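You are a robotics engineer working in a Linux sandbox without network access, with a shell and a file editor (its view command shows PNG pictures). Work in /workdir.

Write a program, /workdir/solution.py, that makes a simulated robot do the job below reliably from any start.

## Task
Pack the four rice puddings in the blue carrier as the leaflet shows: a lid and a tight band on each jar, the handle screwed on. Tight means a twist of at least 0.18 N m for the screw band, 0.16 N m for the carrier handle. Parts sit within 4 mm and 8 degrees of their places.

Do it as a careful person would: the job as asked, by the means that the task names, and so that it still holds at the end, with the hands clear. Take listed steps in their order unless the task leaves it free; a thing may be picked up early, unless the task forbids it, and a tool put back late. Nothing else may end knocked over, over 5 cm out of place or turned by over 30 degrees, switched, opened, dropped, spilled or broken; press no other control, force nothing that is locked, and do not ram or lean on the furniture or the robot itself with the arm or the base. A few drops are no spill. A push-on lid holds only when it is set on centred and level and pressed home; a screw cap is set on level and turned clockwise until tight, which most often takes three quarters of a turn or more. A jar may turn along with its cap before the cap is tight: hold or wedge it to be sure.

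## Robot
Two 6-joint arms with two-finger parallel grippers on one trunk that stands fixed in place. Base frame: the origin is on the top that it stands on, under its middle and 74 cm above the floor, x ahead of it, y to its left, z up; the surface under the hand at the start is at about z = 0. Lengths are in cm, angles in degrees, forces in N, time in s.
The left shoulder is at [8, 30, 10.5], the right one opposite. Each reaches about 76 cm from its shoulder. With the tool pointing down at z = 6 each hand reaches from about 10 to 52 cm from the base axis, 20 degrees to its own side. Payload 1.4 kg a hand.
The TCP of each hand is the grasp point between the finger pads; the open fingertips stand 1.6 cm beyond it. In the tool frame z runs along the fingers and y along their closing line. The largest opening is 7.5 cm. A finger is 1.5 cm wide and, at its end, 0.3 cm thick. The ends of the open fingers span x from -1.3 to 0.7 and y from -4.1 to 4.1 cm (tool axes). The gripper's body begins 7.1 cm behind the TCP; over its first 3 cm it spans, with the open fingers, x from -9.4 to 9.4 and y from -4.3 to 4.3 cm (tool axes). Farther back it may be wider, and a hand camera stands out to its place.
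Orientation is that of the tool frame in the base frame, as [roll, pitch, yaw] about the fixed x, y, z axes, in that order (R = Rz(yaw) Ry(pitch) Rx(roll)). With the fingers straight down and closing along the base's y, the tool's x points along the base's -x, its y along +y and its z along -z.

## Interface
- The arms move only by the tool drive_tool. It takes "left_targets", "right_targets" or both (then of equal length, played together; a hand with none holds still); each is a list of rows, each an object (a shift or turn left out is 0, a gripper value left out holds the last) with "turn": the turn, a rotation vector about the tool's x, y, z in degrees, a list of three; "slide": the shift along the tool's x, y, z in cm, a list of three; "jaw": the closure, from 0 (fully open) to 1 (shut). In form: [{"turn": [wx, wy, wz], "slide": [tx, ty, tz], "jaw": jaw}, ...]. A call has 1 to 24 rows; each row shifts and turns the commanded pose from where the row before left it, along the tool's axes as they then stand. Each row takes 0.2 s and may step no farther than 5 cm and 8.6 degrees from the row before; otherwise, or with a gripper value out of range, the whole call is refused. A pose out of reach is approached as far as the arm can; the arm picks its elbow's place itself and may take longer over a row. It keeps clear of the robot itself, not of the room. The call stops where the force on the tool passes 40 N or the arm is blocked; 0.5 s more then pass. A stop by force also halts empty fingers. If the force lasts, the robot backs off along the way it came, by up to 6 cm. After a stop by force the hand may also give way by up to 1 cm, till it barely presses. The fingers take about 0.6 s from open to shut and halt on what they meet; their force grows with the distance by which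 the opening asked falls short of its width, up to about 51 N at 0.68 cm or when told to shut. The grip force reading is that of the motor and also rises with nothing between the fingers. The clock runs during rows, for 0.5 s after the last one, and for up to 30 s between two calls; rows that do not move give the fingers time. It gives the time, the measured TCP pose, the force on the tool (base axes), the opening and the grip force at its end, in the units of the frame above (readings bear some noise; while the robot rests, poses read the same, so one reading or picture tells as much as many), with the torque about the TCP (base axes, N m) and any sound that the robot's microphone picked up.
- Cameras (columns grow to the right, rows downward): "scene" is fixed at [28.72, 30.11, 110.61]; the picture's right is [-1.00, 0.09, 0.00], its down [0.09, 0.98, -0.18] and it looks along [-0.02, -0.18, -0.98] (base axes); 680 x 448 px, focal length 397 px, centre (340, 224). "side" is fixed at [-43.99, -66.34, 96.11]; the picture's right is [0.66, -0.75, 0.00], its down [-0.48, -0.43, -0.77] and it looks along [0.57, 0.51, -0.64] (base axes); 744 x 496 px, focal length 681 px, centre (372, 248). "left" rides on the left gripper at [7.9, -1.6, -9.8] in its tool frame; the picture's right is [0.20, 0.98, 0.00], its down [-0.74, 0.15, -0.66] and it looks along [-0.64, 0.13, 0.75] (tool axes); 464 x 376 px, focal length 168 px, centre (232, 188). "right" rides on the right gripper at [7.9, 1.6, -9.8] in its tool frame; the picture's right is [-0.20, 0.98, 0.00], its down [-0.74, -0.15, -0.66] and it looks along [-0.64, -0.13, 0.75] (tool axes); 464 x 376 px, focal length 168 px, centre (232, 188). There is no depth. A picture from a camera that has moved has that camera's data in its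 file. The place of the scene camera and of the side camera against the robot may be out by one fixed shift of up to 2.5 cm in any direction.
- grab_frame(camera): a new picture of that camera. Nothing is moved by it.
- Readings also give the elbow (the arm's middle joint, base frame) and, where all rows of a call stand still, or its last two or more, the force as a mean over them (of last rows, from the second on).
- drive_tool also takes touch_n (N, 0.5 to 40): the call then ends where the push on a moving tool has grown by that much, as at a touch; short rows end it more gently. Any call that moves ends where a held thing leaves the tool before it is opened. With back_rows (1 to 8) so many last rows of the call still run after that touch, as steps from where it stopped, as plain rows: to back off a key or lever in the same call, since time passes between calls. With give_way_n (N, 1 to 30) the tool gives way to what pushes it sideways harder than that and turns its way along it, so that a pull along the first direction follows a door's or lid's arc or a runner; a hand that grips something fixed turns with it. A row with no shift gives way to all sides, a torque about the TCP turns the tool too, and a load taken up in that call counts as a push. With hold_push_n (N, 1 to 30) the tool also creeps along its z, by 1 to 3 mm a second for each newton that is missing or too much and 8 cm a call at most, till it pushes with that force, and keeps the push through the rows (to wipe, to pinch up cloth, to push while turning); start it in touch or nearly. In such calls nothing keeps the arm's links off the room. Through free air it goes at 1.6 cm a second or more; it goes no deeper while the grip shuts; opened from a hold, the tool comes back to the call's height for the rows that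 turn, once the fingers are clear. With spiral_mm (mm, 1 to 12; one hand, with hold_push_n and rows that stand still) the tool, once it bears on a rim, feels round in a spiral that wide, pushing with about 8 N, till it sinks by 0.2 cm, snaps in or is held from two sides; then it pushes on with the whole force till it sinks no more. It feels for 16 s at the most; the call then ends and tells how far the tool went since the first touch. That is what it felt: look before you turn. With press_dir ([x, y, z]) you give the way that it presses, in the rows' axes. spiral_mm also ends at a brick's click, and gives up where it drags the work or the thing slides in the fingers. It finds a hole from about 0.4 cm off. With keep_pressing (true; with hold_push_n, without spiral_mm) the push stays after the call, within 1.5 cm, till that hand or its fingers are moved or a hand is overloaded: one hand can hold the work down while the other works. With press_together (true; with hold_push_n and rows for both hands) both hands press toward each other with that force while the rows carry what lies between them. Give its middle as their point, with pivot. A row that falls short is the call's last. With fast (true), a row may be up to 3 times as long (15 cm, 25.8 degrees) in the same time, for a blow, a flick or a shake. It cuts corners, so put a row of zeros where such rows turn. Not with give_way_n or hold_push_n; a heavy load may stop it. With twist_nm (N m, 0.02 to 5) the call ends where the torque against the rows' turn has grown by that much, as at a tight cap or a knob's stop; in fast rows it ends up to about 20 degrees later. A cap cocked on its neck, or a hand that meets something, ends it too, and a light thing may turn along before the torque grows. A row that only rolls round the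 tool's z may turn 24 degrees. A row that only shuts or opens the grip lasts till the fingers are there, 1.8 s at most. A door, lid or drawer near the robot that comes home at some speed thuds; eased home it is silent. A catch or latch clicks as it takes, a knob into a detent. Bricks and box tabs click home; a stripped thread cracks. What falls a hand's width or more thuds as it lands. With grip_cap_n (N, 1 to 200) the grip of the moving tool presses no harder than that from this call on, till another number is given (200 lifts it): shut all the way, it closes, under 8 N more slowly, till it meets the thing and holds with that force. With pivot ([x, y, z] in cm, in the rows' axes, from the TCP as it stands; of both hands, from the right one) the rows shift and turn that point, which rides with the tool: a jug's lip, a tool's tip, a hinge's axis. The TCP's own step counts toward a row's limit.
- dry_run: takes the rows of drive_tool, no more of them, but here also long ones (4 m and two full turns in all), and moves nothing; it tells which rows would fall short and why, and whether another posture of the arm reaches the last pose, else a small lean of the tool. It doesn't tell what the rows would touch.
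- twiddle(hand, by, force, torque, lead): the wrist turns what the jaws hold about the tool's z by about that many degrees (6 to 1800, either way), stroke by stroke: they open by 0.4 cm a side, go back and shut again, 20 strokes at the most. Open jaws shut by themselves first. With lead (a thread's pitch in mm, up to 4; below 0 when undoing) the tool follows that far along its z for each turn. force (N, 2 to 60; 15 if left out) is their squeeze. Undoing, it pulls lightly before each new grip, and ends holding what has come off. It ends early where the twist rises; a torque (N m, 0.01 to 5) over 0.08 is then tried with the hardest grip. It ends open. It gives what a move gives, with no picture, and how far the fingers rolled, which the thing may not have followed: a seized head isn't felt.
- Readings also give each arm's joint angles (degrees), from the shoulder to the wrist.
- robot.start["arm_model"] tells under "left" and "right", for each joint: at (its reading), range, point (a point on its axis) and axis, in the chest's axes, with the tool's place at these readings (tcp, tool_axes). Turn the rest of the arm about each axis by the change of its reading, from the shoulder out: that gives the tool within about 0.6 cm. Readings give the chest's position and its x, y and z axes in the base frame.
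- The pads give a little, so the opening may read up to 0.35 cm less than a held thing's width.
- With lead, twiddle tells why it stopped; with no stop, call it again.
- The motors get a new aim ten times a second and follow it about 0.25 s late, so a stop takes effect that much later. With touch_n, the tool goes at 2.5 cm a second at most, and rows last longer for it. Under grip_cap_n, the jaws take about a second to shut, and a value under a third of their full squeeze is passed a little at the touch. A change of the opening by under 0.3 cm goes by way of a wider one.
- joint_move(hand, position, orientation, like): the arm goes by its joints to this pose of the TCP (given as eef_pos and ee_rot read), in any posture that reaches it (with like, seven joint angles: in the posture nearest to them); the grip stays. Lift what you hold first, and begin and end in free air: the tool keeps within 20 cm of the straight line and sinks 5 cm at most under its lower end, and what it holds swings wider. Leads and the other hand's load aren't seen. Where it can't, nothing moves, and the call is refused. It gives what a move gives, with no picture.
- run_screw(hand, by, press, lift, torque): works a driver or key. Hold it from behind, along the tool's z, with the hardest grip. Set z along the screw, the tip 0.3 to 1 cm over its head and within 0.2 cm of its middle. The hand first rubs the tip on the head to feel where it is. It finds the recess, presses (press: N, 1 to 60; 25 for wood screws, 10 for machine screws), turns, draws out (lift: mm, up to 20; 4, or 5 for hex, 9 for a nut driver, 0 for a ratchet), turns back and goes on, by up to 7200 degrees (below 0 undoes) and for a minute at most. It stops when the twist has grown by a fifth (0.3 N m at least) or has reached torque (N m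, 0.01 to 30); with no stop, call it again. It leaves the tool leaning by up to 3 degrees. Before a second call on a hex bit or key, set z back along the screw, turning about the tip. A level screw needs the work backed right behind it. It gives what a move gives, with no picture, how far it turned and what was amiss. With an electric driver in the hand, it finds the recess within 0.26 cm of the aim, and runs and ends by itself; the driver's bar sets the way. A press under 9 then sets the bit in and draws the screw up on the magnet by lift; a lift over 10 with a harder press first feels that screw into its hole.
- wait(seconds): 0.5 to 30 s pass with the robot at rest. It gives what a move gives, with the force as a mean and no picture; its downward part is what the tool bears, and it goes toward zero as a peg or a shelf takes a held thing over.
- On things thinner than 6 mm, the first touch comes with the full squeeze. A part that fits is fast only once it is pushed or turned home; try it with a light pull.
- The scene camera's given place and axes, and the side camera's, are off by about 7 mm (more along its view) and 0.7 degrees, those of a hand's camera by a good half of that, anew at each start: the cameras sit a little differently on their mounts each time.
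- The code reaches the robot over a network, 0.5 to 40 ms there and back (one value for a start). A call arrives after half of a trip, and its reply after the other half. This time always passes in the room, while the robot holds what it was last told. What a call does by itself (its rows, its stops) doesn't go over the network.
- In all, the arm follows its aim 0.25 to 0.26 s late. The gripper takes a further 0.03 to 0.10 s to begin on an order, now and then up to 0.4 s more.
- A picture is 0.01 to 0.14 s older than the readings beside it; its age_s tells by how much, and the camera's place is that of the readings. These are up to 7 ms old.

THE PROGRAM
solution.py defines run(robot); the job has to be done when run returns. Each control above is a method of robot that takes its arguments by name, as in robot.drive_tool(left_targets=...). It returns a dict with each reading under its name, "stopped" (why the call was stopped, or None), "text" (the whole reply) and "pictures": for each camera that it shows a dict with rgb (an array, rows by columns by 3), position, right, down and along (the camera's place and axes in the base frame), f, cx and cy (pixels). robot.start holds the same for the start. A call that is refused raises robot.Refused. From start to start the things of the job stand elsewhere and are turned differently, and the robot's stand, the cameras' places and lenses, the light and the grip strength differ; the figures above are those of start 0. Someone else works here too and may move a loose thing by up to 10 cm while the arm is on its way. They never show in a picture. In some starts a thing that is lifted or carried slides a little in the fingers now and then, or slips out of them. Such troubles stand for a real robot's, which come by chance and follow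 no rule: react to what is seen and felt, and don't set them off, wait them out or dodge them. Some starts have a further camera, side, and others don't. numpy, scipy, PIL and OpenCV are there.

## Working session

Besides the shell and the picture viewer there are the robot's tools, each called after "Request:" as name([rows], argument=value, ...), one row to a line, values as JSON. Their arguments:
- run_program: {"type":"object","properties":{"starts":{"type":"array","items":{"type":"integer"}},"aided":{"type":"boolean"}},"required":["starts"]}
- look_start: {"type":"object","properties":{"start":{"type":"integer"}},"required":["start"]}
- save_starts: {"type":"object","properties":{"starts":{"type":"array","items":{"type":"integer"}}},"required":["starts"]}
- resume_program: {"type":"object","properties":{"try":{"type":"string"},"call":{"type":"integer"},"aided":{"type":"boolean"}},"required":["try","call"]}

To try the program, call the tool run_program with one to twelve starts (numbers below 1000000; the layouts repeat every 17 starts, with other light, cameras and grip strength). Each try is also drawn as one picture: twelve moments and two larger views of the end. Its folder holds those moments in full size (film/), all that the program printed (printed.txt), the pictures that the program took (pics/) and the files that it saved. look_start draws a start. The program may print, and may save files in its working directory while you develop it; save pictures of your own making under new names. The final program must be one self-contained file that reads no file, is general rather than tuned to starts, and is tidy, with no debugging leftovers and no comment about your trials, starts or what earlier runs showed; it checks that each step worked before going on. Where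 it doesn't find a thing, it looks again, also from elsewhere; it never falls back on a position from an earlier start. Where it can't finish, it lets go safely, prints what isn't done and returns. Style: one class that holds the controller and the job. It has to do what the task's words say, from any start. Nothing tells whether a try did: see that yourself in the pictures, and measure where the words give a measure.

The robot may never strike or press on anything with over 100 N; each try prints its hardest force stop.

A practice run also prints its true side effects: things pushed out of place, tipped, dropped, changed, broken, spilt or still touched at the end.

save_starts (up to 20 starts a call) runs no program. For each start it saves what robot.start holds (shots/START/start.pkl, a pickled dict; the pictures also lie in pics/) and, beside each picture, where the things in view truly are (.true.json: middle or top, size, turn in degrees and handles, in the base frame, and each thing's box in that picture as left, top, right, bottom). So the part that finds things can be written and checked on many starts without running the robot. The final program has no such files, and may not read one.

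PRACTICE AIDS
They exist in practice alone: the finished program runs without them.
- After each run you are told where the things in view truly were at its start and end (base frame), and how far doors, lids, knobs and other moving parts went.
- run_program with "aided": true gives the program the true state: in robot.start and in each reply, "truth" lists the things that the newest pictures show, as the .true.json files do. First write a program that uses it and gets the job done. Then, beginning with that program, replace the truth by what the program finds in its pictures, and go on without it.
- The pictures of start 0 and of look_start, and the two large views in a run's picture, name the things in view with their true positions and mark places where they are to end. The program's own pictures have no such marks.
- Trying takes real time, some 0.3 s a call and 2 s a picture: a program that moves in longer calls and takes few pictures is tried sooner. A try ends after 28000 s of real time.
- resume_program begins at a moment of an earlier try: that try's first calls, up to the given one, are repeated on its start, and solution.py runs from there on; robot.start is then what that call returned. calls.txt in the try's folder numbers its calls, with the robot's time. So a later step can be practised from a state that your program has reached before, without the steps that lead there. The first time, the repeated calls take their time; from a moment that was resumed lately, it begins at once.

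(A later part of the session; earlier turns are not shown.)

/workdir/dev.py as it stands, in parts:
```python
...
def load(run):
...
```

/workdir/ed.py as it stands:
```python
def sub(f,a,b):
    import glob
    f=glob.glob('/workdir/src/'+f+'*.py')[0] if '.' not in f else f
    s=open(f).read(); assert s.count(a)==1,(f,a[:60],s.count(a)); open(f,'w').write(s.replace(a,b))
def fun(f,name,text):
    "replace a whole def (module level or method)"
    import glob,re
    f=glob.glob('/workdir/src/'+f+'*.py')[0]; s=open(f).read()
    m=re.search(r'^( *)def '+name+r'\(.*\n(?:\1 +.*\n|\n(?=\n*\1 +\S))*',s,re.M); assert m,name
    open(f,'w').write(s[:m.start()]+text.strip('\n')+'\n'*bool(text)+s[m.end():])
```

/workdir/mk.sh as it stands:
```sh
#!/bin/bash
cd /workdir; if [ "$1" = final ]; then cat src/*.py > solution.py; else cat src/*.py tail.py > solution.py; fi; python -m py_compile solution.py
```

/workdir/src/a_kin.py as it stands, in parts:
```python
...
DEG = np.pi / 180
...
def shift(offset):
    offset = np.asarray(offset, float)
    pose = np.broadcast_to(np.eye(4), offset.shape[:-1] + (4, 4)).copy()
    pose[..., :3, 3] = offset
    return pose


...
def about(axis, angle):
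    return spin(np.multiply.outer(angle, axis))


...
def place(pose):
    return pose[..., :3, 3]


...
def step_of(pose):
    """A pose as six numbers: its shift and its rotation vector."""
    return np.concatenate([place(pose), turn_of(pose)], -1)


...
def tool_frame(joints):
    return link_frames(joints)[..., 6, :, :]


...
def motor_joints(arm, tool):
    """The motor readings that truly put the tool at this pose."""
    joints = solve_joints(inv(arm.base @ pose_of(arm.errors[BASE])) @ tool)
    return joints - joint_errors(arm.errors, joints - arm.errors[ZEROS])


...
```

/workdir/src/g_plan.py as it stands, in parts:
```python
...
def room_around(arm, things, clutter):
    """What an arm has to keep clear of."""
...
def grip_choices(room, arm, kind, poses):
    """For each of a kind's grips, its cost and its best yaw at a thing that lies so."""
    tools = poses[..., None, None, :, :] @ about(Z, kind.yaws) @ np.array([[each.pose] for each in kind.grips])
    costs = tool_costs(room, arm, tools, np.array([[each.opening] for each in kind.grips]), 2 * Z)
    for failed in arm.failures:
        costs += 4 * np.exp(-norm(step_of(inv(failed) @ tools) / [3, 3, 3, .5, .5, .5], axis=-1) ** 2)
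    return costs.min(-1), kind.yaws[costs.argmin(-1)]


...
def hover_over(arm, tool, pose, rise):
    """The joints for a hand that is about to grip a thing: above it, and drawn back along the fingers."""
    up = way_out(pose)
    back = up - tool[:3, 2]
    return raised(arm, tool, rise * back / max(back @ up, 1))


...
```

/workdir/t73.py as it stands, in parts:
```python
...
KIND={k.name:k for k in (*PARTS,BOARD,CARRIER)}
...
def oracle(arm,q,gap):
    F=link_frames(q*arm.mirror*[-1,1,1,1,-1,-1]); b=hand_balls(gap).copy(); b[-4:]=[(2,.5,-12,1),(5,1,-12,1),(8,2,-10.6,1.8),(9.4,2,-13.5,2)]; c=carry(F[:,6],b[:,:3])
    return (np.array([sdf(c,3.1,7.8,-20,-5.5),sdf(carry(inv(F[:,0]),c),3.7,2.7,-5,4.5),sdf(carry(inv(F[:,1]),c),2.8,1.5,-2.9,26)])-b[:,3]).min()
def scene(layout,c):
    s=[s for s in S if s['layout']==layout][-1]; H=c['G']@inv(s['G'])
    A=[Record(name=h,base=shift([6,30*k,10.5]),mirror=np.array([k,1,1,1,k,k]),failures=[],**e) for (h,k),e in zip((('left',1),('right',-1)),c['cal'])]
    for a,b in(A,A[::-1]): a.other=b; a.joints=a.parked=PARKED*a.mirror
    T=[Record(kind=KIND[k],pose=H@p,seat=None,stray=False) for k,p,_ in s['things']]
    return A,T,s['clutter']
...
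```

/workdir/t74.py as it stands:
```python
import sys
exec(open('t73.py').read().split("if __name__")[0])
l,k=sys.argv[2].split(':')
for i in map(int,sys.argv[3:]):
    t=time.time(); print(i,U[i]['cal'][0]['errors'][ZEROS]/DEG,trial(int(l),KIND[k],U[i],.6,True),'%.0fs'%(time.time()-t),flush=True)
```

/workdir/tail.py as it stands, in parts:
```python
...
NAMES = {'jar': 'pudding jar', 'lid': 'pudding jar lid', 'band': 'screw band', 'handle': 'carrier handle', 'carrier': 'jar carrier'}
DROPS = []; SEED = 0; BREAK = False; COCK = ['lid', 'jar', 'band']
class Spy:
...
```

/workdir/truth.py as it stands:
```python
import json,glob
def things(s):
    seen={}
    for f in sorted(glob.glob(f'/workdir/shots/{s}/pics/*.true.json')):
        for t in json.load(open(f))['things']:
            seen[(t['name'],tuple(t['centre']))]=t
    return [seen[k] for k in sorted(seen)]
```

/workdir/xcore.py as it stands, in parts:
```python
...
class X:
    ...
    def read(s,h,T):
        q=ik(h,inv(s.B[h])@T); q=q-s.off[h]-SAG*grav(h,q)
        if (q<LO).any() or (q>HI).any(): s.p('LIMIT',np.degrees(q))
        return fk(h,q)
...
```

```bash
cd /workdir && python - <<'E'
from ed import *
sub('g','costs += 4 * np.exp(-norm(step_of(inv(failed) @ tools) / [3, 3, 3, .5, .5, .5], axis=-1) ** 2)','costs += 6 * np.exp(-norm(step_of(inv(failed) @ tools) / [2, 2, 2, .25, .25, .25], axis=-1))')
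E
python - <<'E'
import json,glob,numpy as np
from truth import things
L=[]
for s in range(17):
    for t in things(s):
        if t['name'] in('pudding jar','pudding jar lid','screw band','carrier handle'):
            c=np.array(t.get('centre') or t.get('middle')); d=min(((c[:2]-[6,y])*[1,np.sign(y)] for y in(30,-30)),key=np.linalg.norm)
            L.append((np.linalg.norm(d),s,t['name'].split()[-1],c,d,t.get('tilt')))
print(len(L))
for l in sorted(L,key=lambda l:l[0])[:8]: print(l)
print('lowest x');
for l in sorted(L,key=lambda l:l[3][0])[:8]: print(l)
print('far');
for l in sorted(L,key=lambda l:-l[0])[:4]: print(l)
E
cat > t75.py <<'E'
import sys
exec(open('t73.py').read().split("if __name__")[0])
rng=np.random.default_rng(0)
for name in ('lid','band','jar','handle'):
  k=KIND[name]; o=[]
  for r in (8.5,9.5,10.5,11.5,12.5,14):
    ok=0; rng=np.random.default_rng(0)
    for c in U[::2]:
        A,T,cl=scene(14,c); i=int(name!='jar'); a=A[i]; az=rng.uniform(-1,1)*np.arccos(8/r)
        P=c['G']@shift([6+r*np.cos(az),30-60*i+r*np.sin(az),0])@about(Z,rng.uniform(0,6.3))
        room=room_around(a,T[:1],cl); good=False
        for n in range(8):
            costs,yaws=grip_choices(room,a,k,P); g=(costs+[g.cost for g in k.grips]).argmin()
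            if costs[g]>30: break
            pl=P@about(Z,yaws[g])@k.grips[g].pose; h=hover_over(a,pl,P,k.rise)
            if h is not None and oracle(a,np.linspace(h,motor_joints(a,pl),5),k.grips[g].opening)>.7: good=True; break
            a.failures.append(pl)
        ok+=good
    o.append('r%.1f %d/24'%(r,ok))
  print(name,*o,flush=True)
E
(python t75.py src_024 > o1.txt 2>&1 &); python t75.py src; sleep 5; cat o1.txt
```

```text
221
(np.float64(8.886506625215558), 8, 'jar', array([14.4, 32.9,  3.9]), array([8.4, 2.9]), 14)
(np.float64(11.10405331399305), 5, 'jar', array([17.1, 29.7,  3.9]), array([11.1, -0.3]), 14)
(np.float64(11.552488909321662), 13, 'lid', array([ 17.5, -31.1,   1.1]), array([11.5,  1.1]), 0)
(np.float64(11.636150566231086), 14, 'lid', array([ 16.6, -34.8,   1.1]), array([10.6,  4.8]), 0)
(np.float64(12.486793023030375), 15, 'jar', array([16.6, 23.4,  3.3]), array([10.6, -6.6]), 0)
(np.float64(12.560652849274993), 9, 'band', array([ 15.6, -21.9,   0.8]), array([ 9.6, -8.1]), 0)
(np.float64(12.625371281669302), 11, 'band', array([ 15.6, -21.8,   0.8]), array([ 9.6, -8.2]), 0)
(np.float64(13.500370365289983), 10, 'lid', array([ 18.5, -24.9,   1.1]), array([12.5, -5.1]), 0)
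lowest x
(np.float64(22.604645540242384), 8, 'band', array([11.6, -8.1,  0.8]), array([  5.6, -21.9]), 0)
(np.float64(8.886506625215558), 8, 'jar', array([14.4, 32.9,  3.9]), array([8.4, 2.9]), 14)
(np.float64(12.560652849274993), 9, 'band', array([ 15.6, -21.9,   0.8]), array([ 9.6, -8.1]), 0)
(np.float64(12.625371281669302), 11, 'band', array([ 15.6, -21.8,   0.8]), array([ 9.6, -8.2]), 0)
(np.float64(27.153636957137067), 12, 'lid', array([15.6,  4.6,  1.1]), array([  9.6, -25.4]), 0)
(np.float64(24.13503677229434), 5, 'lid', array([15.7,  7.9,  1.1]), array([  9.7, -22.1]), 0)
(np.float64(16.54236984231703), 7, 'jar', array([15.7, 43.4,  3.8]), array([ 9.7, 13.4]), 12)
(np.float64(20.85401639972502), 5, 'band', array([ 16. , -11.7,   0.8]), array([ 10. , -18.3]), 0)
far
(np.float64(52.052473524319666), 5, 'band', array([ 55.5, -13.9,   0.8]), array([ 49.5, -16.1]), 0)
(np.float64(51.388130925341116), 2, 'band', array([ 55.3, -15.5,   0.8]), array([ 49.3, -14.5]), 0)
(np.float64(50.61867244406949), 9, 'handle', array([49.9, -4.8,  6.1]), array([ 43.9, -25.2]), 0)
(np.float64(50.50158413356951), 0, 'band', array([ 53.9, -14. ,   0.8]), array([ 47.9, -16. ]), 0)
lid r8.5 23/24 r9.5 24/24 r10.5 24/24 r11.5 24/24 r12.5 24/24 r14.0 24/24
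band r8.5 22/24 r9.5 23/24 r10.5 24/24 r11.5 24/24 r12.5 24/24 r14.0 24/24
jar r8.5 22/24 r9.5 24/24 r10.5 24/24 r11.5 24/24 r12.5 24/24 r14.0 24/24
handle r8.5 23/24 r9.5 24/24 r10.5 24/24 r11.5 24/24 r12.5 24/24 r14.0 24/24
lid r8.5 7/24 r9.5 16/24 r10.5 22/24 r11.5 24/24 r12.5 24/24 r14.0 24/24
band r8.5 1/24 r9.5 11/24 r10.5 19/24 r11.5 24/24 r12.5 24/24 r14.0 24/24
jar r8.5 4/24 r9.5 23/24 r10.5 24/24 r11.5 24/24 r12.5 24/24 r14.0 24/24
handle r8.5 0/24 r9.5 23/24 r10.5 24/24 r11.5 24/24 r12.5 24/24 r14.0 24/24
```

```bash
cd /workdir && sed -i "s/COCK = \['lid', 'jar', 'band'\]/COCK = []/" tail.py && ./mk.sh && (timeout 200 python t74.py src 8:jar 0 1 2 3 4 5 | grep -v cost)
```

```text
0 [ 0.4 -0.1  0.2  3.9  0.5 -0.4] 2r 11s
1 [ 0.7  0.8 -0.3 -0.1 -3.4 -2.8] 2r 10s
2 [-0.1  0.5  0.  -0.2  0.8  1.5] 2r 9s
3 [ 0.3 -0.1  0.2  1.1 -1.6  2.3] 2r 9s
4 [ 0.4 -0.4  0.   1.  -0.8 -2.1] 2r 9s
5 [-0.4 -0.4 -0.3 -0.8  1.7 -1.2] 2r 9s
```

Request:
run_program(starts=[65,60,59,64,62,56,54,68], aided=true)

```text
start 65: the program ran to its end; ended at 815 s after 486 calls; force stops 0; side effects: none; picture: runs/028_start65/film.png
truly, at the start (base frame, cm): jar carrier middle [35.5, -7.0, 2.0], turned -90.0 degrees; pudding jar middle [33.7, 37.6, 3.8], turned -20.0 degrees; pudding jar lid middle [16.6, -34.8, 1.1], turned -115.0 degrees; pudding jar middle [51.9, 29.5, 3.8], turned -84.0 degrees; pudding jar lid middle [27.3, -21.7, 1.7], turned -145.0 degrees; pudding jar middle [27.6, 7.3, 3.9], turned -137.0 degrees; pudding jar lid middle [36.7, -21.1, 1.3], turned -77.0 degrees; pudding jar middle [25.8, 17.5, 4.3], turned 146.0 degrees; pudding jar lid middle [49.5, -5.5, 1.1], turned -97.0 degrees; screw band middle [49.2, -42.4, 1.8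], turned -36.0 degrees; screw band middle [25.9, -46.6, 1.8], turned 11.0 degrees; screw band middle [19.3, -7.9, 0.8], turned -107.0 degrees; screw band middle [39.0, -42.9, 1.8], turned 21.0 degrees; carrier handle middle [52.6, -32.6, 6.1], turned -146.0 degrees; pudding board middle [35.1, 21.9, 0.5], turned -94.0 degrees; napkin middle [34.5, -67.9, 2.1], its own corners [[37.2, -60.3, 0.1], [42.2, -68.4, 0.1], [32.9, -79.1, 0.1], [26.0, -72.7, 0.1]], 27% lying open
truly, at the end (base frame, cm): jar carrier middle [35.5, -7.0, 2.0], turned -90.0 degrees; pudding jar middle [30.9, -2.4, 4.3], turned -89.0 degrees; pudding jar lid middle [30.8, -11.6, 8.1], turned 3.0 degrees; pudding jar middle [40.1, -11.6, 4.3], turned -177.0 degrees; pudding jar lid middle [40.1, -2.4, 8.1], turned -167.0 degrees; pudding jar middle [30.8, -11.6, 4.3], turned -180.0 degrees; pudding jar lid middle [40.1, -11.6, 8.1], turned -110.0 degrees; pudding jar middle [40.1, -2.4, 4.3], turned -177.0 degrees; pudding jar lid middle [30.9, -2.5, 8.1], turned -126.0 degrees; screw band middle [40.1, -11.6, 7.4], turned -86.0 degrees; screw band middle [30.8, -11.6, 7.4], turned -27.0 degrees; screw band middle [40.1, -2.4, 7.4], turned 133.0 degrees; screw band middle [30.9, -2.4, 7.4], turned -16.0 degrees; carrier handle middle [35.5, -7.0, 8.9], turned -96.0 degrees; lid board middle [35.5, -36.0, 1.0], turned -90.0 degrees; pudding board middle [35.1, 21.9, 0.5], turned -94.0 degrees
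real 1043 cpu 46

start 60: the program ran to its end; ended at 1022 s after 652 calls; force stops 0; side effects: none; picture: runs/028_start60/film.png
truly, at the start (base frame, cm): jar carrier middle [34.4, 5.4, 2.0], turned -86.0 degrees; pudding jar middle [47.5, 44.3, 4.3], turned -101.0 degrees; pudding jar lid middle [47.4, -12.7, 2.1], turned -54.0 degrees; pudding jar middle [38.4, 49.4, 4.3], turned 70.0 degrees; pudding jar lid middle [17.4, -9.4, 1.1], turned -145.0 degrees; pudding jar middle [22.4, 29.4, 4.3], turned 84.0 degrees; pudding jar lid middle [38.7, -10.2, 2.1], turned 24.0 degrees; pudding jar middle [42.0, 24.1, 4.3], turned -19.0 degrees; pudding jar lid middle [17.2, -1.9, 1.1], turned 5.0 degrees; screw band middle [15.6, -21.9, 0.8], turned 58.0 degrees; screw band middle [37.5, -23.5, 1.8], turned 75.0 degrees; screw band middle [24.0, -29.0, 1.8], turned 64.0 degrees; screw band middle [46.4, -30.8, 1.8], turned -64.0 degrees; carrier handle middle [49.9, -4.8, 6.1], turned -98.0 degrees; pudding board middle [35.5, 37.0, 0.5], turned -90.0 degrees; lid board middle [35.5, -21.0, 1.0], turned -90.0 degrees
truly, at the end (base frame, cm): jar carrier middle [34.4, 5.4, 2.0], turned -86.0 degrees; pudding jar middle [30.2, 0.5, 4.3], turned -86.0 degrees; pudding jar lid middle [29.5, 9.8, 8.1], turned -17.0 degrees; pudding jar middle [38.6, 10.3, 4.3], turned 5.0 degrees; pudding jar lid middle [38.6, 10.3, 8.1], turned -103.0 degrees; pudding jar middle [29.5, 9.8, 4.3], turned 4.0 degrees; pudding jar lid middle [39.3, 1.1, 8.1], turned 48.0 degrees; pudding jar middle [39.4, 1.2, 4.3], turned 5.0 degrees; pudding jar lid middle [30.2, 0.6, 8.1], turned 28.0 degrees; screw band middle [38.6, 10.3, 7.4], turned -47.0 degrees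; screw band middle [39.4, 1.2, 7.4], turned 16.0 degrees; screw band middle [29.5, 9.8, 7.4], turned 46.0 degrees; screw band middle [30.2, 0.5, 7.4], turned -115.0 degrees; carrier handle middle [34.4, 5.4, 8.9], turned -74.0 degrees; napkin middle [34.5, -52.9, 2.1], its own corners [[37.2, -45.3, 0.1], [42.2, -53.4, 0.1], [32.9, -64.1, 0.1], [26.0, -57.7, 0.1]], 27% lying open; pudding board middle [35.5, 37.0, 0.5], turned -90.0 degrees
Looking again: the lid is not where it was.
Looking again: the fingers missed the band.
real 1267 cpu 79

start 59: the program ran to its end; ended at 1122 s after 685 calls; force stops 0; side effects: none; picture: runs/028_start59/film.png
truly, at the start (base frame, cm): jar carrier middle [22.8, 13.6, 2.0], turned 91.0 degrees; pudding jar middle [14.4, 32.9, 3.9], turned 106.0 degrees; pudding jar lid middle [35.5, -22.7, 2.1], turned 115.0 degrees; pudding jar middle [30.8, 33.6, 4.3], turned 148.0 degrees; pudding jar lid middle [42.6, -28.3, 2.1], turned -111.0 degrees; pudding jar middle [16.8, 52.9, 4.3], turned 101.0 degrees; pudding jar lid middle [38.3, -2.0, 1.7], turned 0.0 degrees; pudding jar middle [39.0, 22.4, 3.3], turned 144.0 degrees; pudding jar lid middle [29.6, -13.7, 2.1], turned 169.0 degrees; screw band middle [48.6, -13.5, 0.8], turned -19.0 degrees; screw band middle [37.5, 4.5, 0.8], turned 12.0 degrees; screw band middle [22.4, -30.6, 1.4], turned -180.0 degrees; screw band middle [11.6, -8.1, 0.8], turned 153.0 degrees; carrier handle middle [35.3, -37.6, 1.7], turned -180.0 degrees; pudding board middle [30.5, 42.0, 0.5], turned -90.0 degrees; lid board middle [30.5, -16.0, 1.0], turned -90.0 degrees
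truly, at the end (base frame, cm): jar carrier middle [22.8, 13.6, 2.0], turned 91.0 degrees; pudding jar middle [18.0, 18.2, 4.3], turned -89.0 degrees; pudding jar lid middle [18.0, 18.2, 8.1], turned 177.0 degrees; pudding jar middle [18.2, 9.0, 4.3], turned 89.0 degrees; pudding jar lid middle [27.3, 9.1, 8.1], turned -47.0 degrees; pudding jar middle [27.4, 9.1, 4.3], turned 1.0 degrees; pudding jar lid middle [27.2, 18.3, 8.1], turned -20.0 degrees; pudding jar middle [27.3, 18.3, 4.3], turned -177.0 degrees; pudding jar lid middle [18.2, 8.9, 8.1], turned -151.0 degrees; screw band middle [27.4, 9.1, 7.4], turned -82.0 degrees; screw band middle [18.0, 18.2, 7.4], turned -118.0 degrees; screw band middle [18.2, 9.0, 7.4], turned -162.0 degrees; screw band middle [27.3, 18.3, 7.4], turned 116.0 degrees; carrier handle middle [22.8, 13.6, 8.9], turned 35.0 degrees; napkin middle [29.4, -48.1, 1.9], its own corners [[32.4, -40.0, 0.1], [37.3, -48.4, 0.1], [27.9, -59.1, 0.1], [21.0, -52.7, 0.1]], 26% lying open; pudding board middle [30.5, 42.0, 0.5], turned -90.0 degrees
Looking again: there is no way to set the jar down as it is held.
Looking again: the jar has slipped out.
Looking again: the fingers missed the lid.
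real 1375 cpu 142

start 64: the program ran to its end; ended at 860 s after 518 calls; force stops 0; side effects: none; picture: runs/028_start64/film.png
truly, at the start (base frame, cm): jar carrier middle [35.4, -8.1, 2.0], turned -91.0 degrees; pudding jar middle [31.6, 10.0, 4.3], turned 1.0 degrees; pudding jar lid middle [34.5, -53.1, 1.1], turned 2.0 degrees; pudding jar middle [52.1, 20.0, 3.8], turned 77.0 degrees; pudding jar lid middle [17.5, -31.1, 1.1], turned -20.0 degrees; pudding jar middle [41.1, 6.7, 3.9], turned -55.0 degrees; pudding jar lid middle [46.9, -27.6, 2.1], turned -128.0 degrees; pudding jar middle [20.2, 6.1, 3.3], turned -17.0 degrees; pudding jar lid middle [21.1, -19.4, 1.1], turned 171.0 degrees; screw band middle [48.8, -42.0, 1.8], turned 93.0 degrees; screw band middle [35.0, -27.0, 1.8], turned -154.0 degrees; screw band middle [32.0, -36.0, 1.8], turned 90.0 degrees; screw band middle [20.4, -43.6, 1.5], turned -69.0 degrees; carrier handle middle [41.9, -34.7, 7.1], turned -87.0 degrees; pudding board middle [35.5, 22.0, 0.5], turned -90.0 degrees; napkin middle [34.5, -67.9, 2.1], its own corners [[37.2, -60.3, 0.1], [42.2, -68.4, 0.1], [32.9, -79.1, 0.1], [26.0, -72.7, 0.1]], 27% lying open
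truly, at the end (base frame, cm): jar carrier middle [35.4, -8.1, 2.0], turned -91.0 degrees; pudding jar middle [40.1, -3.6, 4.3], turned 1.0 degrees; pudding jar lid middle [39.9, -12.7, 8.1], turned 76.0 degrees; pudding jar middle [39.9, -12.8, 4.3], turned -1.0 degrees; pudding jar lid middle [40.1, -3.6, 8.1], turned 70.0 degrees; pudding jar middle [30.7, -12.6, 4.3], turned -90.0 degrees; pudding jar lid middle [30.8, -3.5, 8.1], turned -80.0 degrees; pudding jar middle [30.8, -3.5, 4.3], turned -91.0 degrees; pudding jar lid middle [30.7, -12.5, 8.1], turned -170.0 degrees; screw band middle [30.8, -3.5, 7.4], turned 44.0 degrees; screw band middle [30.7, -12.6, 7.4], turned 118.0 degrees; screw band middle [40.1, -3.6, 7.4], turned 50.0 degrees; screw band middle [39.9, -12.8, 7.4], turned -137.0 degrees; carrier handle middle [35.4, -8.1, 8.9], turned -34.0 degrees; lid board middle [35.5, -36.0, 1.0], turned -90.0 degrees; pudding board middle [35.5, 22.0, 0.5], turned -90.0 degrees
real 1129 cpu 49

start 62: the program ran to its end; ended at 1064 s after 653 calls; force stops 0; side effects: none; picture: runs/028_start62/film.png
truly, at the start (base frame, cm): jar carrier middle [35.5, 3.0, 2.0], turned -90.0 degrees; pudding jar middle [20.7, 11.4, 3.3], turned -116.0 degrees; pudding jar lid middle [48.9, -13.2, 2.1], turned -19.0 degrees; pudding jar middle [29.6, 46.9, 3.9], turned 93.0 degrees; pudding jar lid middle [55.3, -24.5, 1.1], turned 129.0 degrees; pudding jar middle [18.7, 37.2, 3.8], turned 144.0 degrees; pudding jar lid middle [39.1, -13.1, 2.1], turned 66.0 degrees; pudding jar middle [30.3, 23.6, 4.3], turned 8.0 degrees; pudding jar lid middle [17.4, -9.8, 1.1], turned -64.0 degrees; screw band middle [33.2, -30.4, 1.8],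 turned 60.0 degrees; screw band middle [15.6, -21.8, 0.8], turned -147.0 degrees; screw band middle [30.6, -15.3, 1.8], turned 88.0 degrees; screw band middle [24.2, -36.5, 1.8], turned -53.0 degrees; carrier handle middle [41.3, -47.1, 1.7], turned 4.0 degrees; pudding board middle [35.5, 32.0, 0.5], turned -90.0 degrees; lid board middle [35.5, -26.0, 1.0], turned -90.0 degrees
truly, at the end (base frame, cm): jar carrier middle [35.5, 3.0, 2.0], turned -90.0 degrees; pudding jar middle [30.9, 7.6, 4.3], turned -90.0 degrees; pudding jar lid middle [30.9, 7.5, 8.1], turned 14.0 degrees; pudding jar middle [40.1, 7.6, 4.3], turned -1.0 degrees; pudding jar lid middle [40.0, -1.7, 8.1], turned 155.0 degrees; pudding jar middle [30.9, -1.6, 4.3], turned 1.0 degrees; pudding jar lid middle [40.1, 7.6, 8.1], turned 77.0 degrees; pudding jar middle [40.1, -1.6, 4.3], turned -1.0 degrees; pudding jar lid middle [30.8, -1.6, 8.1], turned -77.0 degrees; screw band middle [40.1, -1.6, 7.4], turned -14.0 degrees; screw band middle [40.1, 7.6, 7.4], turned -145.0 degrees; screw band middle [30.9, -1.6, 7.4], turned 1.0 degrees; screw band middle [30.9, 7.6, 7.4], turned -31.0 degrees; carrier handle middle [35.5, 3.0, 8.9], turned -150.0 degrees; pudding board middle [35.5, 32.0, 0.5], turned -90.0 degrees; lid board middle [35.5, -26.0, 1.0], turned -90.0 degrees
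Looking again: the jar is not where it was.
Looking again: the lid does not sit right.
Looking again: the fingers missed the lid.
real 1290 cpu 111

start 56: the program ran to its end; ended at 1006 s after 633 calls; force stops 0; side effects: none; picture: runs/028_start56/film.png
truly, at the start (base frame, cm): jar carrier middle [41.1, 11.8, 2.0], turned 7.0 degrees; pudding jar middle [36.3, 39.5, 4.3], turned -9.0 degrees; pudding jar lid middle [29.3, -31.3, 1.1], turned -154.0 degrees; pudding jar middle [22.2, 46.9, 4.3], turned 172.0 degrees; pudding jar lid middle [37.2, -4.0, 2.1], turned 61.0 degrees; pudding jar middle [22.0, 38.9, 4.3], turned -123.0 degrees; pudding jar lid middle [15.7, 7.9, 1.1], turned 165.0 degrees; pudding jar middle [17.1, 29.7, 3.9], turned -153.0 degrees; pudding jar lid middle [21.2, -0.2, 1.1], turned 164.0 degrees; screw band middle [55.5, -13.9, 0.8], turned -117.0 degrees; screw band middle [24.9, 9.3, 0.8], turned -164.0 degrees; screw band middle [16.0, -11.7, 0.8], turned -159.0 degrees; screw band middle [34.9, -13.1, 1.8], turned 78.0 degrees; carrier handle middle [27.4, -4.3, 7.1], turned 179.0 degrees; pudding board middle [34.7, 39.0, 0.5], turned -99.0 degrees; lid board middle [35.5, -16.0, 1.0], turned -90.0 degrees
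truly, at the end (base frame, cm): jar carrier middle [41.1, 11.8, 2.0], turned 7.0 degrees; pudding jar middle [46.2, 7.8, 4.3], turned 5.0 degrees; pudding jar lid middle [46.3, 7.8, 8.1], turned -97.0 degrees; pudding jar middle [37.1, 6.6, 4.3], turned 96.0 degrees; pudding jar lid middle [45.1, 16.9, 8.1], turned 84.0 degrees; pudding jar middle [45.1, 16.9, 4.3], turned -173.0 degrees; pudding jar lid middle [37.2, 6.6, 8.1], turned -173.0 degrees; pudding jar middle [36.0, 15.8, 4.3], turned -85.0 degrees; pudding jar lid middle [36.0, 15.8, 8.1], turned -179.0 degrees; screw band middle [46.2, 7.8, 7.4], turned 171.0 degrees; screw band middle [37.1, 6.6, 7.4], turned 106.0 degrees; screw band middle [45.1, 16.9, 7.4], turned 151.0 degrees; screw band middle [36.0, 15.8, 7.4], turned 41.0 degrees; carrier handle middle [41.1, 11.8, 8.9], turned -138.0 degrees; napkin middle [34.5, -47.9, 2.1], its own corners [[37.2, -40.3, 0.1], [42.2, -48.4, 0.1], [32.9, -59.1, 0.1], [26.0, -52.7, 0.1]], 27% lying open; pudding board middle [34.7, 39.0, 0.5], turned -99.0 degrees
Looking again: there is no way to set the jar down as it is held.
Looking again: the band is not where it was.
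real 1269 cpu 96

start 54: the program ran to its end; ended at 970 s after 593 calls; force stops 0; side effects: none; picture: runs/028_start54/film.png
truly, at the start (base frame, cm): jar carrier middle [36.7, 3.5, 2.0], turned -97.0 degrees; pudding jar middle [47.2, 31.4, 4.3], turned -89.0 degrees; pudding jar lid middle [39.0, -15.0, 2.1], turned -167.0 degrees; pudding jar middle [28.7, 43.8, 4.3], turned -26.0 degrees; pudding jar lid middle [33.8, -22.3, 2.1], turned 54.0 degrees; pudding jar middle [38.3, 18.7, 4.1], turned 39.0 degrees; pudding jar lid middle [34.6, -31.3, 2.1], turned 69.0 degrees; pudding jar middle [48.6, 43.1, 4.3], turned -42.0 degrees; pudding jar lid middle [21.9, -4.8, 1.1], turned -179.0 degrees; screw band middle [47.8, -27.0, 1.8], turned -171.0 degrees; screw band middle [44.5, -40.0, 1.8], turned 111.0 degrees; screw band middle [26.3, -37.1, 1.8], turned 122.0 degrees; screw band middle [24.7, -26.5, 1.8], turned 86.0 degrees; carrier handle middle [16.3, -18.6, 1.6], turned 175.0 degrees; pudding board middle [34.3, 33.3, 0.5], turned -94.0 degrees; lid board middle [35.1, -27.3, 1.0], turned -94.0 degrees
truly, at the end (base frame, cm): jar carrier middle [36.7, 3.5, 2.0], turned -97.0 degrees; pudding jar middle [40.7, -1.7, 4.3], turned -97.0 degrees; pudding jar lid middle [40.7, -1.7, 8.1], turned -150.0 degrees; pudding jar middle [31.6, -0.5, 4.3], turned -96.0 degrees; pudding jar lid middle [41.9, 7.4, 8.1], turned 102.0 degrees; pudding jar middle [32.7, 8.7, 4.3], turned 83.0 degrees; pudding jar lid middle [32.7, 8.6, 8.1], turned 121.0 degrees; pudding jar middle [41.9, 7.4, 4.3], turned -96.0 degrees; pudding jar lid middle [31.5, -0.5, 8.1], turned 174.0 degrees; screw band middle [40.7, -1.7, 7.4],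 turned 87.0 degrees; screw band middle [31.6, -0.5, 7.4], turned 85.0 degrees; screw band middle [32.7, 8.7, 7.4], turned 117.0 degrees; screw band middle [41.9, 7.4, 7.4], turned 62.0 degrees; carrier handle middle [36.7, 3.5, 8.9], turned -56.0 degrees; pudding board middle [34.3, 33.3, 0.5], turned -94.0 degrees; lid board middle [35.1, -27.3, 1.0], turned -94.0 degrees
real 1234 cpu 52

start 68: the program ran to its end; ended at 940 s after 568 calls; force stops 0; side effects: none; picture: runs/028_start68/film.png
truly, at the start (base frame, cm): jar carrier middle [30.3, 11.9, 2.0], turned 25.0 degrees; pudding jar middle [21.5, 51.1, 4.3], turned 44.0 degrees; pudding jar lid middle [45.8, -11.0, 2.1], turned 97.0 degrees; pudding jar middle [41.8, 41.2, 4.3], turned 89.0 degrees; pudding jar lid middle [43.7, -23.9, 2.1], turned 23.0 degrees; pudding jar middle [32.7, 53.4, 4.3], turned 130.0 degrees; pudding jar lid middle [48.0, 9.4, 1.1], turned 31.0 degrees; pudding jar middle [38.8, 31.4, 4.3], turned 103.0 degrees; pudding jar lid middle [20.6, -6.1, 1.8], turned -106.0 degrees; screw band middle [35.2, -6.1, 1.8], turned 111.0 degrees; screw band middle [53.9, -14.0, 0.8], turned -3.0 degrees; screw band middle [29.4, -23.3, 1.8], turned -87.0 degrees; screw band middle [16.1, -20.0, 0.8], turned 177.0 degrees; carrier handle middle [36.1, -38.2, 1.7], turned 2.0 degrees; pudding board middle [33.4, 43.4, 0.5], turned -112.0 degrees; lid board middle [35.5, -16.0, 1.0], turned -90.0 degrees
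truly, at the end (base frame, cm): jar carrier middle [30.3, 11.8, 2.0], turned 24.0 degrees; pudding jar middle [32.6, 17.9, 4.3], turned -66.0 degrees; pudding jar lid middle [24.2, 14.1, 8.1], turned 130.0 degrees; pudding jar middle [24.2, 14.2, 4.3], turned 26.0 degrees; pudding jar lid middle [28.0, 5.7, 8.1], turned 66.0 degrees; pudding jar middle [36.4, 9.6, 4.3], turned 26.0 degrees; pudding jar lid middle [36.4, 9.6, 8.1], turned 37.0 degrees; pudding jar middle [28.0, 5.7, 4.3], turned 25.0 degrees; pudding jar lid middle [32.6, 18.0, 8.1], turned -38.0 degrees; screw band middle [28.0, 5.7, 7.4], turned 49.0 degrees; screw band middle [36.4, 9.6, 7.4], turned -73.0 degrees; screw band middle [24.2, 14.2, 7.4], turned 165.0 degrees; screw band middle [32.6, 17.9, 7.4], turned 168.0 degrees; carrier handle middle [30.3, 11.8, 8.9], turned -178.0 degrees; napkin middle [34.4, -48.1, 2.0], its own corners [[37.2, -40.1, 0.1], [42.2, -48.4, 0.1], [32.9, -59.1, 0.1], [26.0, -52.5, 0.1]], 26% lying open; pudding board middle [33.4, 43.4, 0.5], turned -112.0 degrees
real 1214 cpu 55
```

```bash
cd /workdir; sq(){ sed -E 's/ +/ /g; s/\[\(\[.*//' | cut -c1-170; }; for s in 60 59 62; do echo == $s; grep -B5 "fingers missed" runs/028_start$s/log.txt | grep -v carrier | sq; done; echo == 62 sit; grep -B14 "lid does not sit" runs/028_start62/log.txt | sq;  for s in 59 56; do echo == $s; grep -B8 -A9 "no way to set" runs/028_start$s/log.txt | sq; done
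```

```text
== 60
 634 #444 measure band 0.70 n154 [ 0.03 0.06 -0.08] tilt 0.0 TRUE d[-0.12 0.07 -0.02] z7.4 tilt 0 yaw 46.0
 634 #444 PICK band left lean 34 cost 0.8 [ 17.3 -22.02 0. ] t0 seat 3 [40.34 10.25 6.7 ] t0 [-80. 40. -13. 36. 11. -14.]
 638 #447 measure band 0.79 n143 [ 0.18 -0.02 0.02] tilt 0.0 TRUE d[-0.25 0.16 -0.02] z0.8 tilt 0 yaw 58.0
 645 #453 grip 6.96 0.0 [ 0.18 -0.53 0.63]
 645 #453 SETBACK RuntimeError('the fingers missed the band')
== 59
 438 #296 hold 0.87 n58 [-0.22 0.07 0.03] [ 0.1 -0.4 0. ] gap 1.27 tilt 0.2 TRUE d[-0.02 0.11 -0.02] z8.1 tilt 0 yaw -48.0
 441 #299 measure lid 0.82 n86 [ 0.02 -0.02 0.07] tilt 0.0 TRUE d[ 0.01 0.04 -0.07] z8.1 tilt 0 yaw -48.0
 441 #299 PICK lid left lean 18 cost 0.2 [38.4 -2.15 0.79] t26 seat 3 [27.43 18.66 7. ] t0 [-34. 22. 15. 22. -37. 46.]
 451 #305 measure lid 0.83 n79 [ 0.07 0.29 -0.08] tilt 25.8 TRUE d[-0.07 -0.24 -0. ] z1.7 tilt 28 yaw 0.0
 457 #309 grip 3.48 0.0 [0.25 0.01 0.34]
 457 #309 SETBACK RuntimeError('the fingers missed the lid')
== 62
 409 #315 measure lid 0.82 n335 [0.02 0. 0.2 ] tilt 0.1 TRUE d[-0.02 -0. -0.2 ] z8.1 tilt 0 yaw 13.0
 409 #315 measure lid 0.76 n403 [0.01 0.06 0.21] tilt 0.1 TRUE d[-0.02 0.04 -0.21] z8.1 tilt 0 yaw -75.0
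 409 #315 PICK lid left lean 18 cost 0.0 [39.38 7.74 7.53] t9 seat 3 [39.36 8.07 7. ] t0 [-29. 19. -4. 53. -9. -7.]
 435 #319 measure lid 0.79 n88 [-0.01 0.12 -0.02] tilt 8.9 TRUE d[-0.05 -0.05 -0.1 ] z8.5 tilt 9 yaw 83.0
 442 #324 grip 3.49 0.1 [-0.02 -0.42 0.5 ]
 442 #324 SETBACK RuntimeError('the fingers missed the lid')
== 62 sit
 348 #258 PICK lid right lean 34 cost 0.5 [ 38.45 -12.66 1.18] t0 seat 3 [39.31 8.09 7. ] t0 [29. 1. 36. 15. -1. -6.]
 351 #261 measure lid 0.83 n80 [-0.12 0.02 -0.17] tilt 0.0 TRUE d[ 0.09 -0.04 -0.01] z2.1 tilt 0 yaw 66.0
 357 #265 grip 1.31 16.4 [-0.13 0.14 0.03]
 362 #269 hold 0.75 n58 [ 0.42 -0.04 -0.28] [-0.4 2.1 -0.1] gap 1.31 tilt 2.9 TRUE d[-0.3 -0.29 0.41] z10.4 tilt 4 yaw 83.0
 362 #269 carrier 0.64 n604 [ 0.02 -0.07 -0.03] 0.1 
 364 #270 low cmd 1.50 [ 0.08 -0.14 1.22] F [1.7, 1.3, 0.6]
 364 #271 low cmd 1.00 [ 0.13 -0.07 0.82] F [1.1, 2.7, 0.4]
 365 #272 low cmd 0.82 [ 0.11 -0.1 0.77] F [1.2, 1.9, -0.5]
 366 #273 low cmd 0.77 [ 0.11 -0.09 0.71] F [1.4, 1.6, 1.0]
 368 #274 low cmd -0.45 [0.26 0.08 0.11] F [1.6, 1.0, 1.1]
 368 #274 lower True
 368 #275 hold 0.73 n57 [ 0.43 -0.06 -0.27] [-0.6 2.4 -0.1] gap 1.31 tilt 1.1 TRUE d[-0.3 -0.33 0.45] z8.7 tilt 3 yaw 83.0
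 371 #278 measure lid 0.58 n72 [-0.03 -0.25 0.22] tilt 10.7 TRUE d[-0.11 0. 0.2 ] z8.5 tilt 9 yaw 83.0
 371 #278 NOT SEATED lid 3
 371 #278 SETBACK RuntimeError('the lid does not sit right')
== 59
 185 #135 low cmd 1.00 [0.04 0. 1.04] F [0.2, 1.2, -1.3]
 186 #136 low cmd 0.40 [0.05 0.02 0.39] F [-0.2, -1.0, -1.5]
 188 #137 low cmd -0.45 [0.01 0.05 0.13] F [1.1, 0.0, 5.1]
 188 #137 lower True
 191 #140 measure jar 0.72 n270 [ 0.08 -0.04 -0.05] tilt 0.2 TRUE d[-0.07 0.11 0.05] z4.3 tilt 0 yaw 92.0
 191 #140 PICK jar left lean -45 cost 12.8 [15.23 33.14 0.85] t14 seat None [22. 45. 1.] t0 [21. 8. 39. 76. -4. 6.]
 198 #143 measure jar 0.69 n248 [-0.03 -0.08 -0.03] tilt 13.2 TRUE d[-0.06 0.13 -0.13] z3.9 tilt 14 yaw 106.0
 204 #146 grip 5.16 43.3 [ 0.08 -0.11 -0.09]
 205 #147 SETBACK RuntimeError('there is no way to set the jar down as it is held')
 212 #151 hold 0.66 n365 [-0.49 0.12 -0.13] [ 0.6 5. -1. ] gap 5.16 tilt 8.9 TRUE d[-0.28 0.37 0.12] z7.4 tilt 9 yaw -162.0
 214 #152 low cmd 1.60 [-0.12 0.23 1.3 ] F [-0.2, 1.9, -2.2]
 215 #153 low cmd 1.10 [-0.19 0.03 0.89] F [0.1, 0.2, -2.3]
 216 #154 low cmd 0.89 [-0.15 0.09 0.83] F [0.1, 1.7, -1.3]
 217 #155 low cmd 0.83 [-0.14 0.05 0.84] F [-0.2, 0.1, -1.0]
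 219 #156 low cmd -0.45 [ 0.04 -0.16 -0.08] F [-1.1, 0.6, 0.6]
 219 #156 lower True
 257 #193 carrier 0.75 n2514 [-0.03 0.09 0.02] -0.2 
 257 #193 STOCK bo(30,42 t0 0.83) bo(31,-16 t0 0.75) ha(36,-31 t87 0.66) ja(22,37 t3 0.73) li(38,-2 t25 0.87) li(43,-28 t1 0.83) li(36,-22 t0 0.83) li(30,-13 t0 0.79) ba(
== 56
 202 #146 carrier 0.63 n636 [ 0.08 -0.12 0.03] 0.0 
 204 #147 low cmd 2.60 [-0.16 0.23 2.17] F [-0.3, -0.5, -1.3]
 205 #148 low cmd 2.10 [-0.18 0.11 1.89] F [0.0, 0.4, -1.4]
 206 #149 low cmd 1.89 [-0.03 0.09 1.8 ] F [-0.1, -0.3, -1.5]
 208 #150 low cmd 1.00 [-0.04 -0.02 1.52] F [0.1, 2.9, 3.3]
 218 #152 stir [-0.03 0.01 1.46] F [-1.1, 3.1, 1.6]
 218 #152 lower False
 218 #153 hold 0.65 n365 [0.36 0.04 0.41] [ 1.4 -3.5 0.2] gap 5.19 tilt 0.6 TRUE d[ 0.17 -0.04 -0.09] z5.7 tilt 4 yaw -82.0
 219 #154 SETBACK RuntimeError('there is no way to set the jar down as it is held')
 222 #157 hold 0.67 n361 [0.35 0.06 0.4 ] [ 1.6 -3.5 -0.1] gap 5.19 tilt 0.8 TRUE d[-0. -0.16 -0.04] z7.5 tilt 4 yaw -90.0
 224 #158 low cmd 1.60 [ 0.3 -0.33 1.76] F [0.4, -0.6, -1.8]
 226 #159 low cmd 1.10 [ 0.13 -0.36 1.18] F [-0.1, -0.4, -1.6]
 226 #160 low cmd 1.18 [-0.01 -0.3 1.05] F [-0.8, 0.2, -1.9]
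 227 #161 low cmd 1.05 [ 0.06 -0.06 0.89] F [0.6, 0.4, -2.6]
 229 #162 low cmd -0.45 [0.11 0.08 0.19] F [1.2, 1.0, 0.6]
 229 #162 lower True
 269 #200 carrier 0.69 n3792 [-0.13 0.04 0.03] 0.1 
 269 #200 STOCK bo(34,39 t0 0.80) bo(35,-16 t0 0.69) ha(27,-4 t0 0.81) ja(40,30 t0 0.72) li(15,8 t0 0.84) li(37,-4 t0 0.79) li(21,-0 t0 0.76) li(29,-31 t0 0.76) ba(16,-12
```

```bash
cd /workdir && cat > t76.py <<'E'
from dev import *
run=sys.argv[1]; n0,n1=map(int,sys.argv[2:4])
calls,moves=pickle.load(open(f'runs/{run}/calls.pkl','rb'))
for m in moves:
    if n0<=m['n']<=n1:
        g=place(tool_frame(m['path'][-1])); print(m['n'],m['arm'],m['by'],'aim0',place(m['aim0'])-g,'from',place(tool_frame(m['q0']))-g,'to',place(tool_frame(m['q']))-g,'dq',(m['q']-m['path'][-1])/DEG,m['r'],(m['q']/DEG).round())
E
python t76.py 028_start60 445 454; python t76.py 028_start59 303 310;  python t76.py 028_start62 317 325
```

```text
446 left swing aim0 [12.56 28.99  6.73] from [12.6  28.84  6.63] to [-0.04  0.21  0.11] dq [-0.01 -0.69  0.89 -0.34  0.04 -0.15] None [-81.  35. -14.  42.  12. -14.]
449 left glide aim0 [-0.81  1.2   3.98] from [-0.84  1.36  4.07] to [ 0.08 -0.41  1.2 ] dq [-0.12 -0.95 -0.66  0.08  0.42 -0.08] None [-80.  39. -14.  36.  11. -13.]
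450 left glide aim0 [ 0.05 -0.23  0.66] from [ 0.08 -0.41  1.2 ] to [ 0.09 -0.53  1.07] dq [-0.08 -0.66 -0.85 -0.1   0.2   0.13] None [-80.  39. -14.  35.  11. -13.]
451 left glide aim0 [ 0.05 -0.29  0.59] from [ 0.09 -0.53  1.07] to [ 0.25 -0.63  0.78] dq [ 0.1  -0.59 -0.15 -1.3   0.11  0.18] None [-80.  39. -14.  34.  11. -13.]
452 left glide aim0 [ 0.14 -0.35  0.43] from [ 0.25 -0.63  0.78] to [ 0.31 -0.52  0.63] dq [ 0.19 -0.35 -0.36 -0.87  0.23 -0.24] None [-80.  39. -14.  35.  11. -14.]
454 left glide aim0 [ 0.62 -0.93 -4.21] from [ 0.76 -1.17 -3.96] to [-0.36  0.87 -2.36] dq [-0.23  2.24  0.62  1.1  -0.09  0.3 ] None [-81.  37. -15.  42.  11. -14.]
304 left swing aim0 [-13.52  40.12  19.09] from [-13.6   40.14  19.23] to [0.21 0.03 0.55] dq [ 0.14 -0.61 -0.26  0.06  0.14 -0.09] None [-31.  17.  14.  30. -38.  48.]
307 left glide aim0 [-0.22  1.77  3.08] from [-0.06  1.79  3.49] to [0.05 0.13 0.31] dq [ 0.17 -0.5   0.03  0.2   0.08 -0.31] None [-33.  22.  14.  25. -38.  48.]
310 left glide aim0 [-0.16 -1.58 -4.17] from [ 0.02 -1.7  -3.98] to [-0.01 -0.12 -0.42] dq [-0.15  0.46  0.32 -0.66  0.05 -0.1 ] None [-31.  18.  10.  34. -39.  50.]
318 left swing aim0 [-15.13  32.77  11.74] from [-15.11  32.73  11.73] to [0.04 0.17 0.08] dq [ 0.22 -0.08 -0.1   0.22  0.01  0.25] None [-28.  18. -10.  61.  -9.  -6.]
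321 left glide aim0 [-0.38  0.75  3.46] from [-0.36  0.88  3.52] to [0.05 0.11 0.4 ] dq [ 0.22 -0.36 -0.36  0.39 -0.14  0.11] None [-28.  19.  -4.  54.  -9.  -7.]
322 left glide aim0 [0.03 0.06 0.22] from [0.05 0.11 0.4 ] to [0.05 0.03 0.23] dq [ 0.12 -0.25 -0.11  0.04 -0.14  0.11] None [-29.  19.  -4.  54.  -9.  -7.]
325 left glide aim0 [ 0.58 -0.24 -4.37] from [ 0.48 -0.74 -3.98] to [-0.05 -0.18 -0.66] dq [-0.2   0.65  0.54 -0.47 -0.04 -0.37] None [-29.  18. -11.  62. -10.  -7.]
```

```bash
cd /workdir && cat > t77.py <<'E'
import pickle,sys
run=sys.argv[1]; t0,t1=map(float,sys.argv[2:4]); h=sys.argv[4]
calls,moves=pickle.load(open(f'runs/{run}/calls.pkl','rb'))
for k,r in calls:
    if t0<=r['t']<=t1: print(r['t'],{a:b for a,b in k.items() if 'targets' not in a},r[h+'_eef_pos'],r[h+'_contact_force'],r[h+'_wrist_torque'],r[h+'_grip_width'],r[h+'_finger_force'])
E
python t77.py 028_start60 637 648 left; echo; python t77.py 028_start59 450 459 left; echo; python t77.py 028_start62 434 444 left; for s in 60 59 62; do grep -A12 "fingers missed" runs/028_start$s/log.txt | grep -E -A2 "PICK" | sed -E 's/ +/ /g' | cut -c1-170; done
```

```text
638.4 {} [16.31, -18.5, 6.31] [-1.4, 7.8, -1.2] [-0.05, -0.03, 0.08] 6.99 0.1
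641.0 {'touch_n': 14} [17.23, -20.27, 3.44] [-0.5, 2.9, 0.3] [0.02, -0.02, 0.04] 6.97 0.1
642.1 {'touch_n': 14} [17.24, -20.39, 3.31] [0.5, 2.5, 3.0] [-0.1, 0.17, -0.04] 6.96 0.1
643.2 {'touch_n': 14} [17.4, -20.49, 3.02] [1.2, -0.7, 3.6] [0.02, 0.24, 0.01] 6.97 0.1
644.3 {'touch_n': 14} [17.46, -20.38, 2.87] [1.5, -2.5, 4.9] [-0.01, 0.26, -0.04] 6.96 0.0
645.2 {'grip_cap_n': 30} [17.46, -20.38, 2.84] [1.6, 0.7, 4.5] [-0.02, 0.21, 0.01] 6.96 0.0
646.7 {} [16.34, -18.34, 4.44] [0.3, -0.1, -0.3] [0.0, -0.07, 0.03] 7.0 0.1

450.8 {} [38.1, 1.41, 7.49] [-1.5, -0.2, 0.5] [-0.01, 0.02, 0.03] 3.52 0.1
453.0 {'touch_n': 14} [38.21, -0.25, 4.31] [-1.0, -0.1, 0.2] [0.05, 0.05, 0.02] 3.52 0.1
455.8 {'grip_cap_n': 20} [38.36, -0.42, 4.36] [0.9, 0.0, 1.2] [-0.01, 0.04, 0.0] 0.0 9.1
456.9 {'grip_cap_n': 20} [38.37, -0.42, 4.36] [0.9, -0.9, 1.1] [0.01, 0.07, -0.04] 3.48 0.0
458.4 {} [38.34, 1.16, 7.92] [-0.2, 0.3, -0.5] [-0.01, -0.01, 0.06] 3.48 0.1

435.0 {} [39.58, 8.86, 14.36] [0.9, -1.4, 1.8] [0.03, 0.05, 0.0] 3.46 0.1
437.3 {'touch_n': 14} [39.99, 8.09, 11.24] [-0.1, -0.6, 0.5] [0.03, 0.0, 0.03] 3.46 0.1
438.2 {'touch_n': 14} [39.99, 8.01, 11.07] [-0.5, 0.5, 0.4] [0.02, 0.01, 0.01] 3.46 0.0
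441.1 {'grip_cap_n': 20} [40.03, 8.01, 11.07] [-0.2, -0.5, 1.4] [0.02, 0.0, -0.01] 0.0 3.1
442.3 {'grip_cap_n': 20} [39.87, 7.5, 11.36] [0.0, -0.1, 2.8] [-0.02, 0.05, 0.04] 3.49 0.1
443.8 {} [39.34, 8.06, 14.68] [-4.2, 0.5, -2.5] [0.05, -0.06, 0.01] 3.49 0.1
 684 #491 PICK band left lean 34 cost 1.2 [ 17.3 -22.05 0.01] t0 seat 3 [40.35 10.35 6.7 ] t0 [-73. 43. -19. 43. -23. 41.]
 706 #495 measure band 0.84 n144 [-0.07 0.02 0. ] tilt 0.1 TRUE d[ 0.01 0.15 -0.01] z0.8 tilt 0 yaw 58.0
 711 #499 grip 5.15 26.4 [ 0.12 -0.05 0.05]
 497 #347 PICK lid left lean 18 cost 0.2 [39.11 -2.46 0.88] t30 seat 3 [27.4 18.64 7. ] t0 [-35. 21. 17. 19. -13. -48.]
 518 #351 measure lid 0.81 n89 [-0.19 0.07 -0.03] tilt 30.7 TRUE d[ 0.17 -0.1 0.01] z1.8 tilt 33 yaw 6.0
 523 #355 grip 1.28 16.0 [-0.01 0.04 -0.1 ]
 480 #361 PICK band right lean 18 cost 0.2 [ 29.95 -14.93 0.99] t0 seat 0 [30.24 -1.2 6.7 ] t0 [33. -3. 38. 33. -2. -2.]
 500 #365 measure band 0.74 n161 [-0.01 0.01 0.01] tilt 0.0 TRUE d[-0.02 0.01 -0.01] z1.8 tilt 0 yaw 88.0
 504 #368 grip 5.24 25.9 [ 0.03 -0.08 0.01]
```

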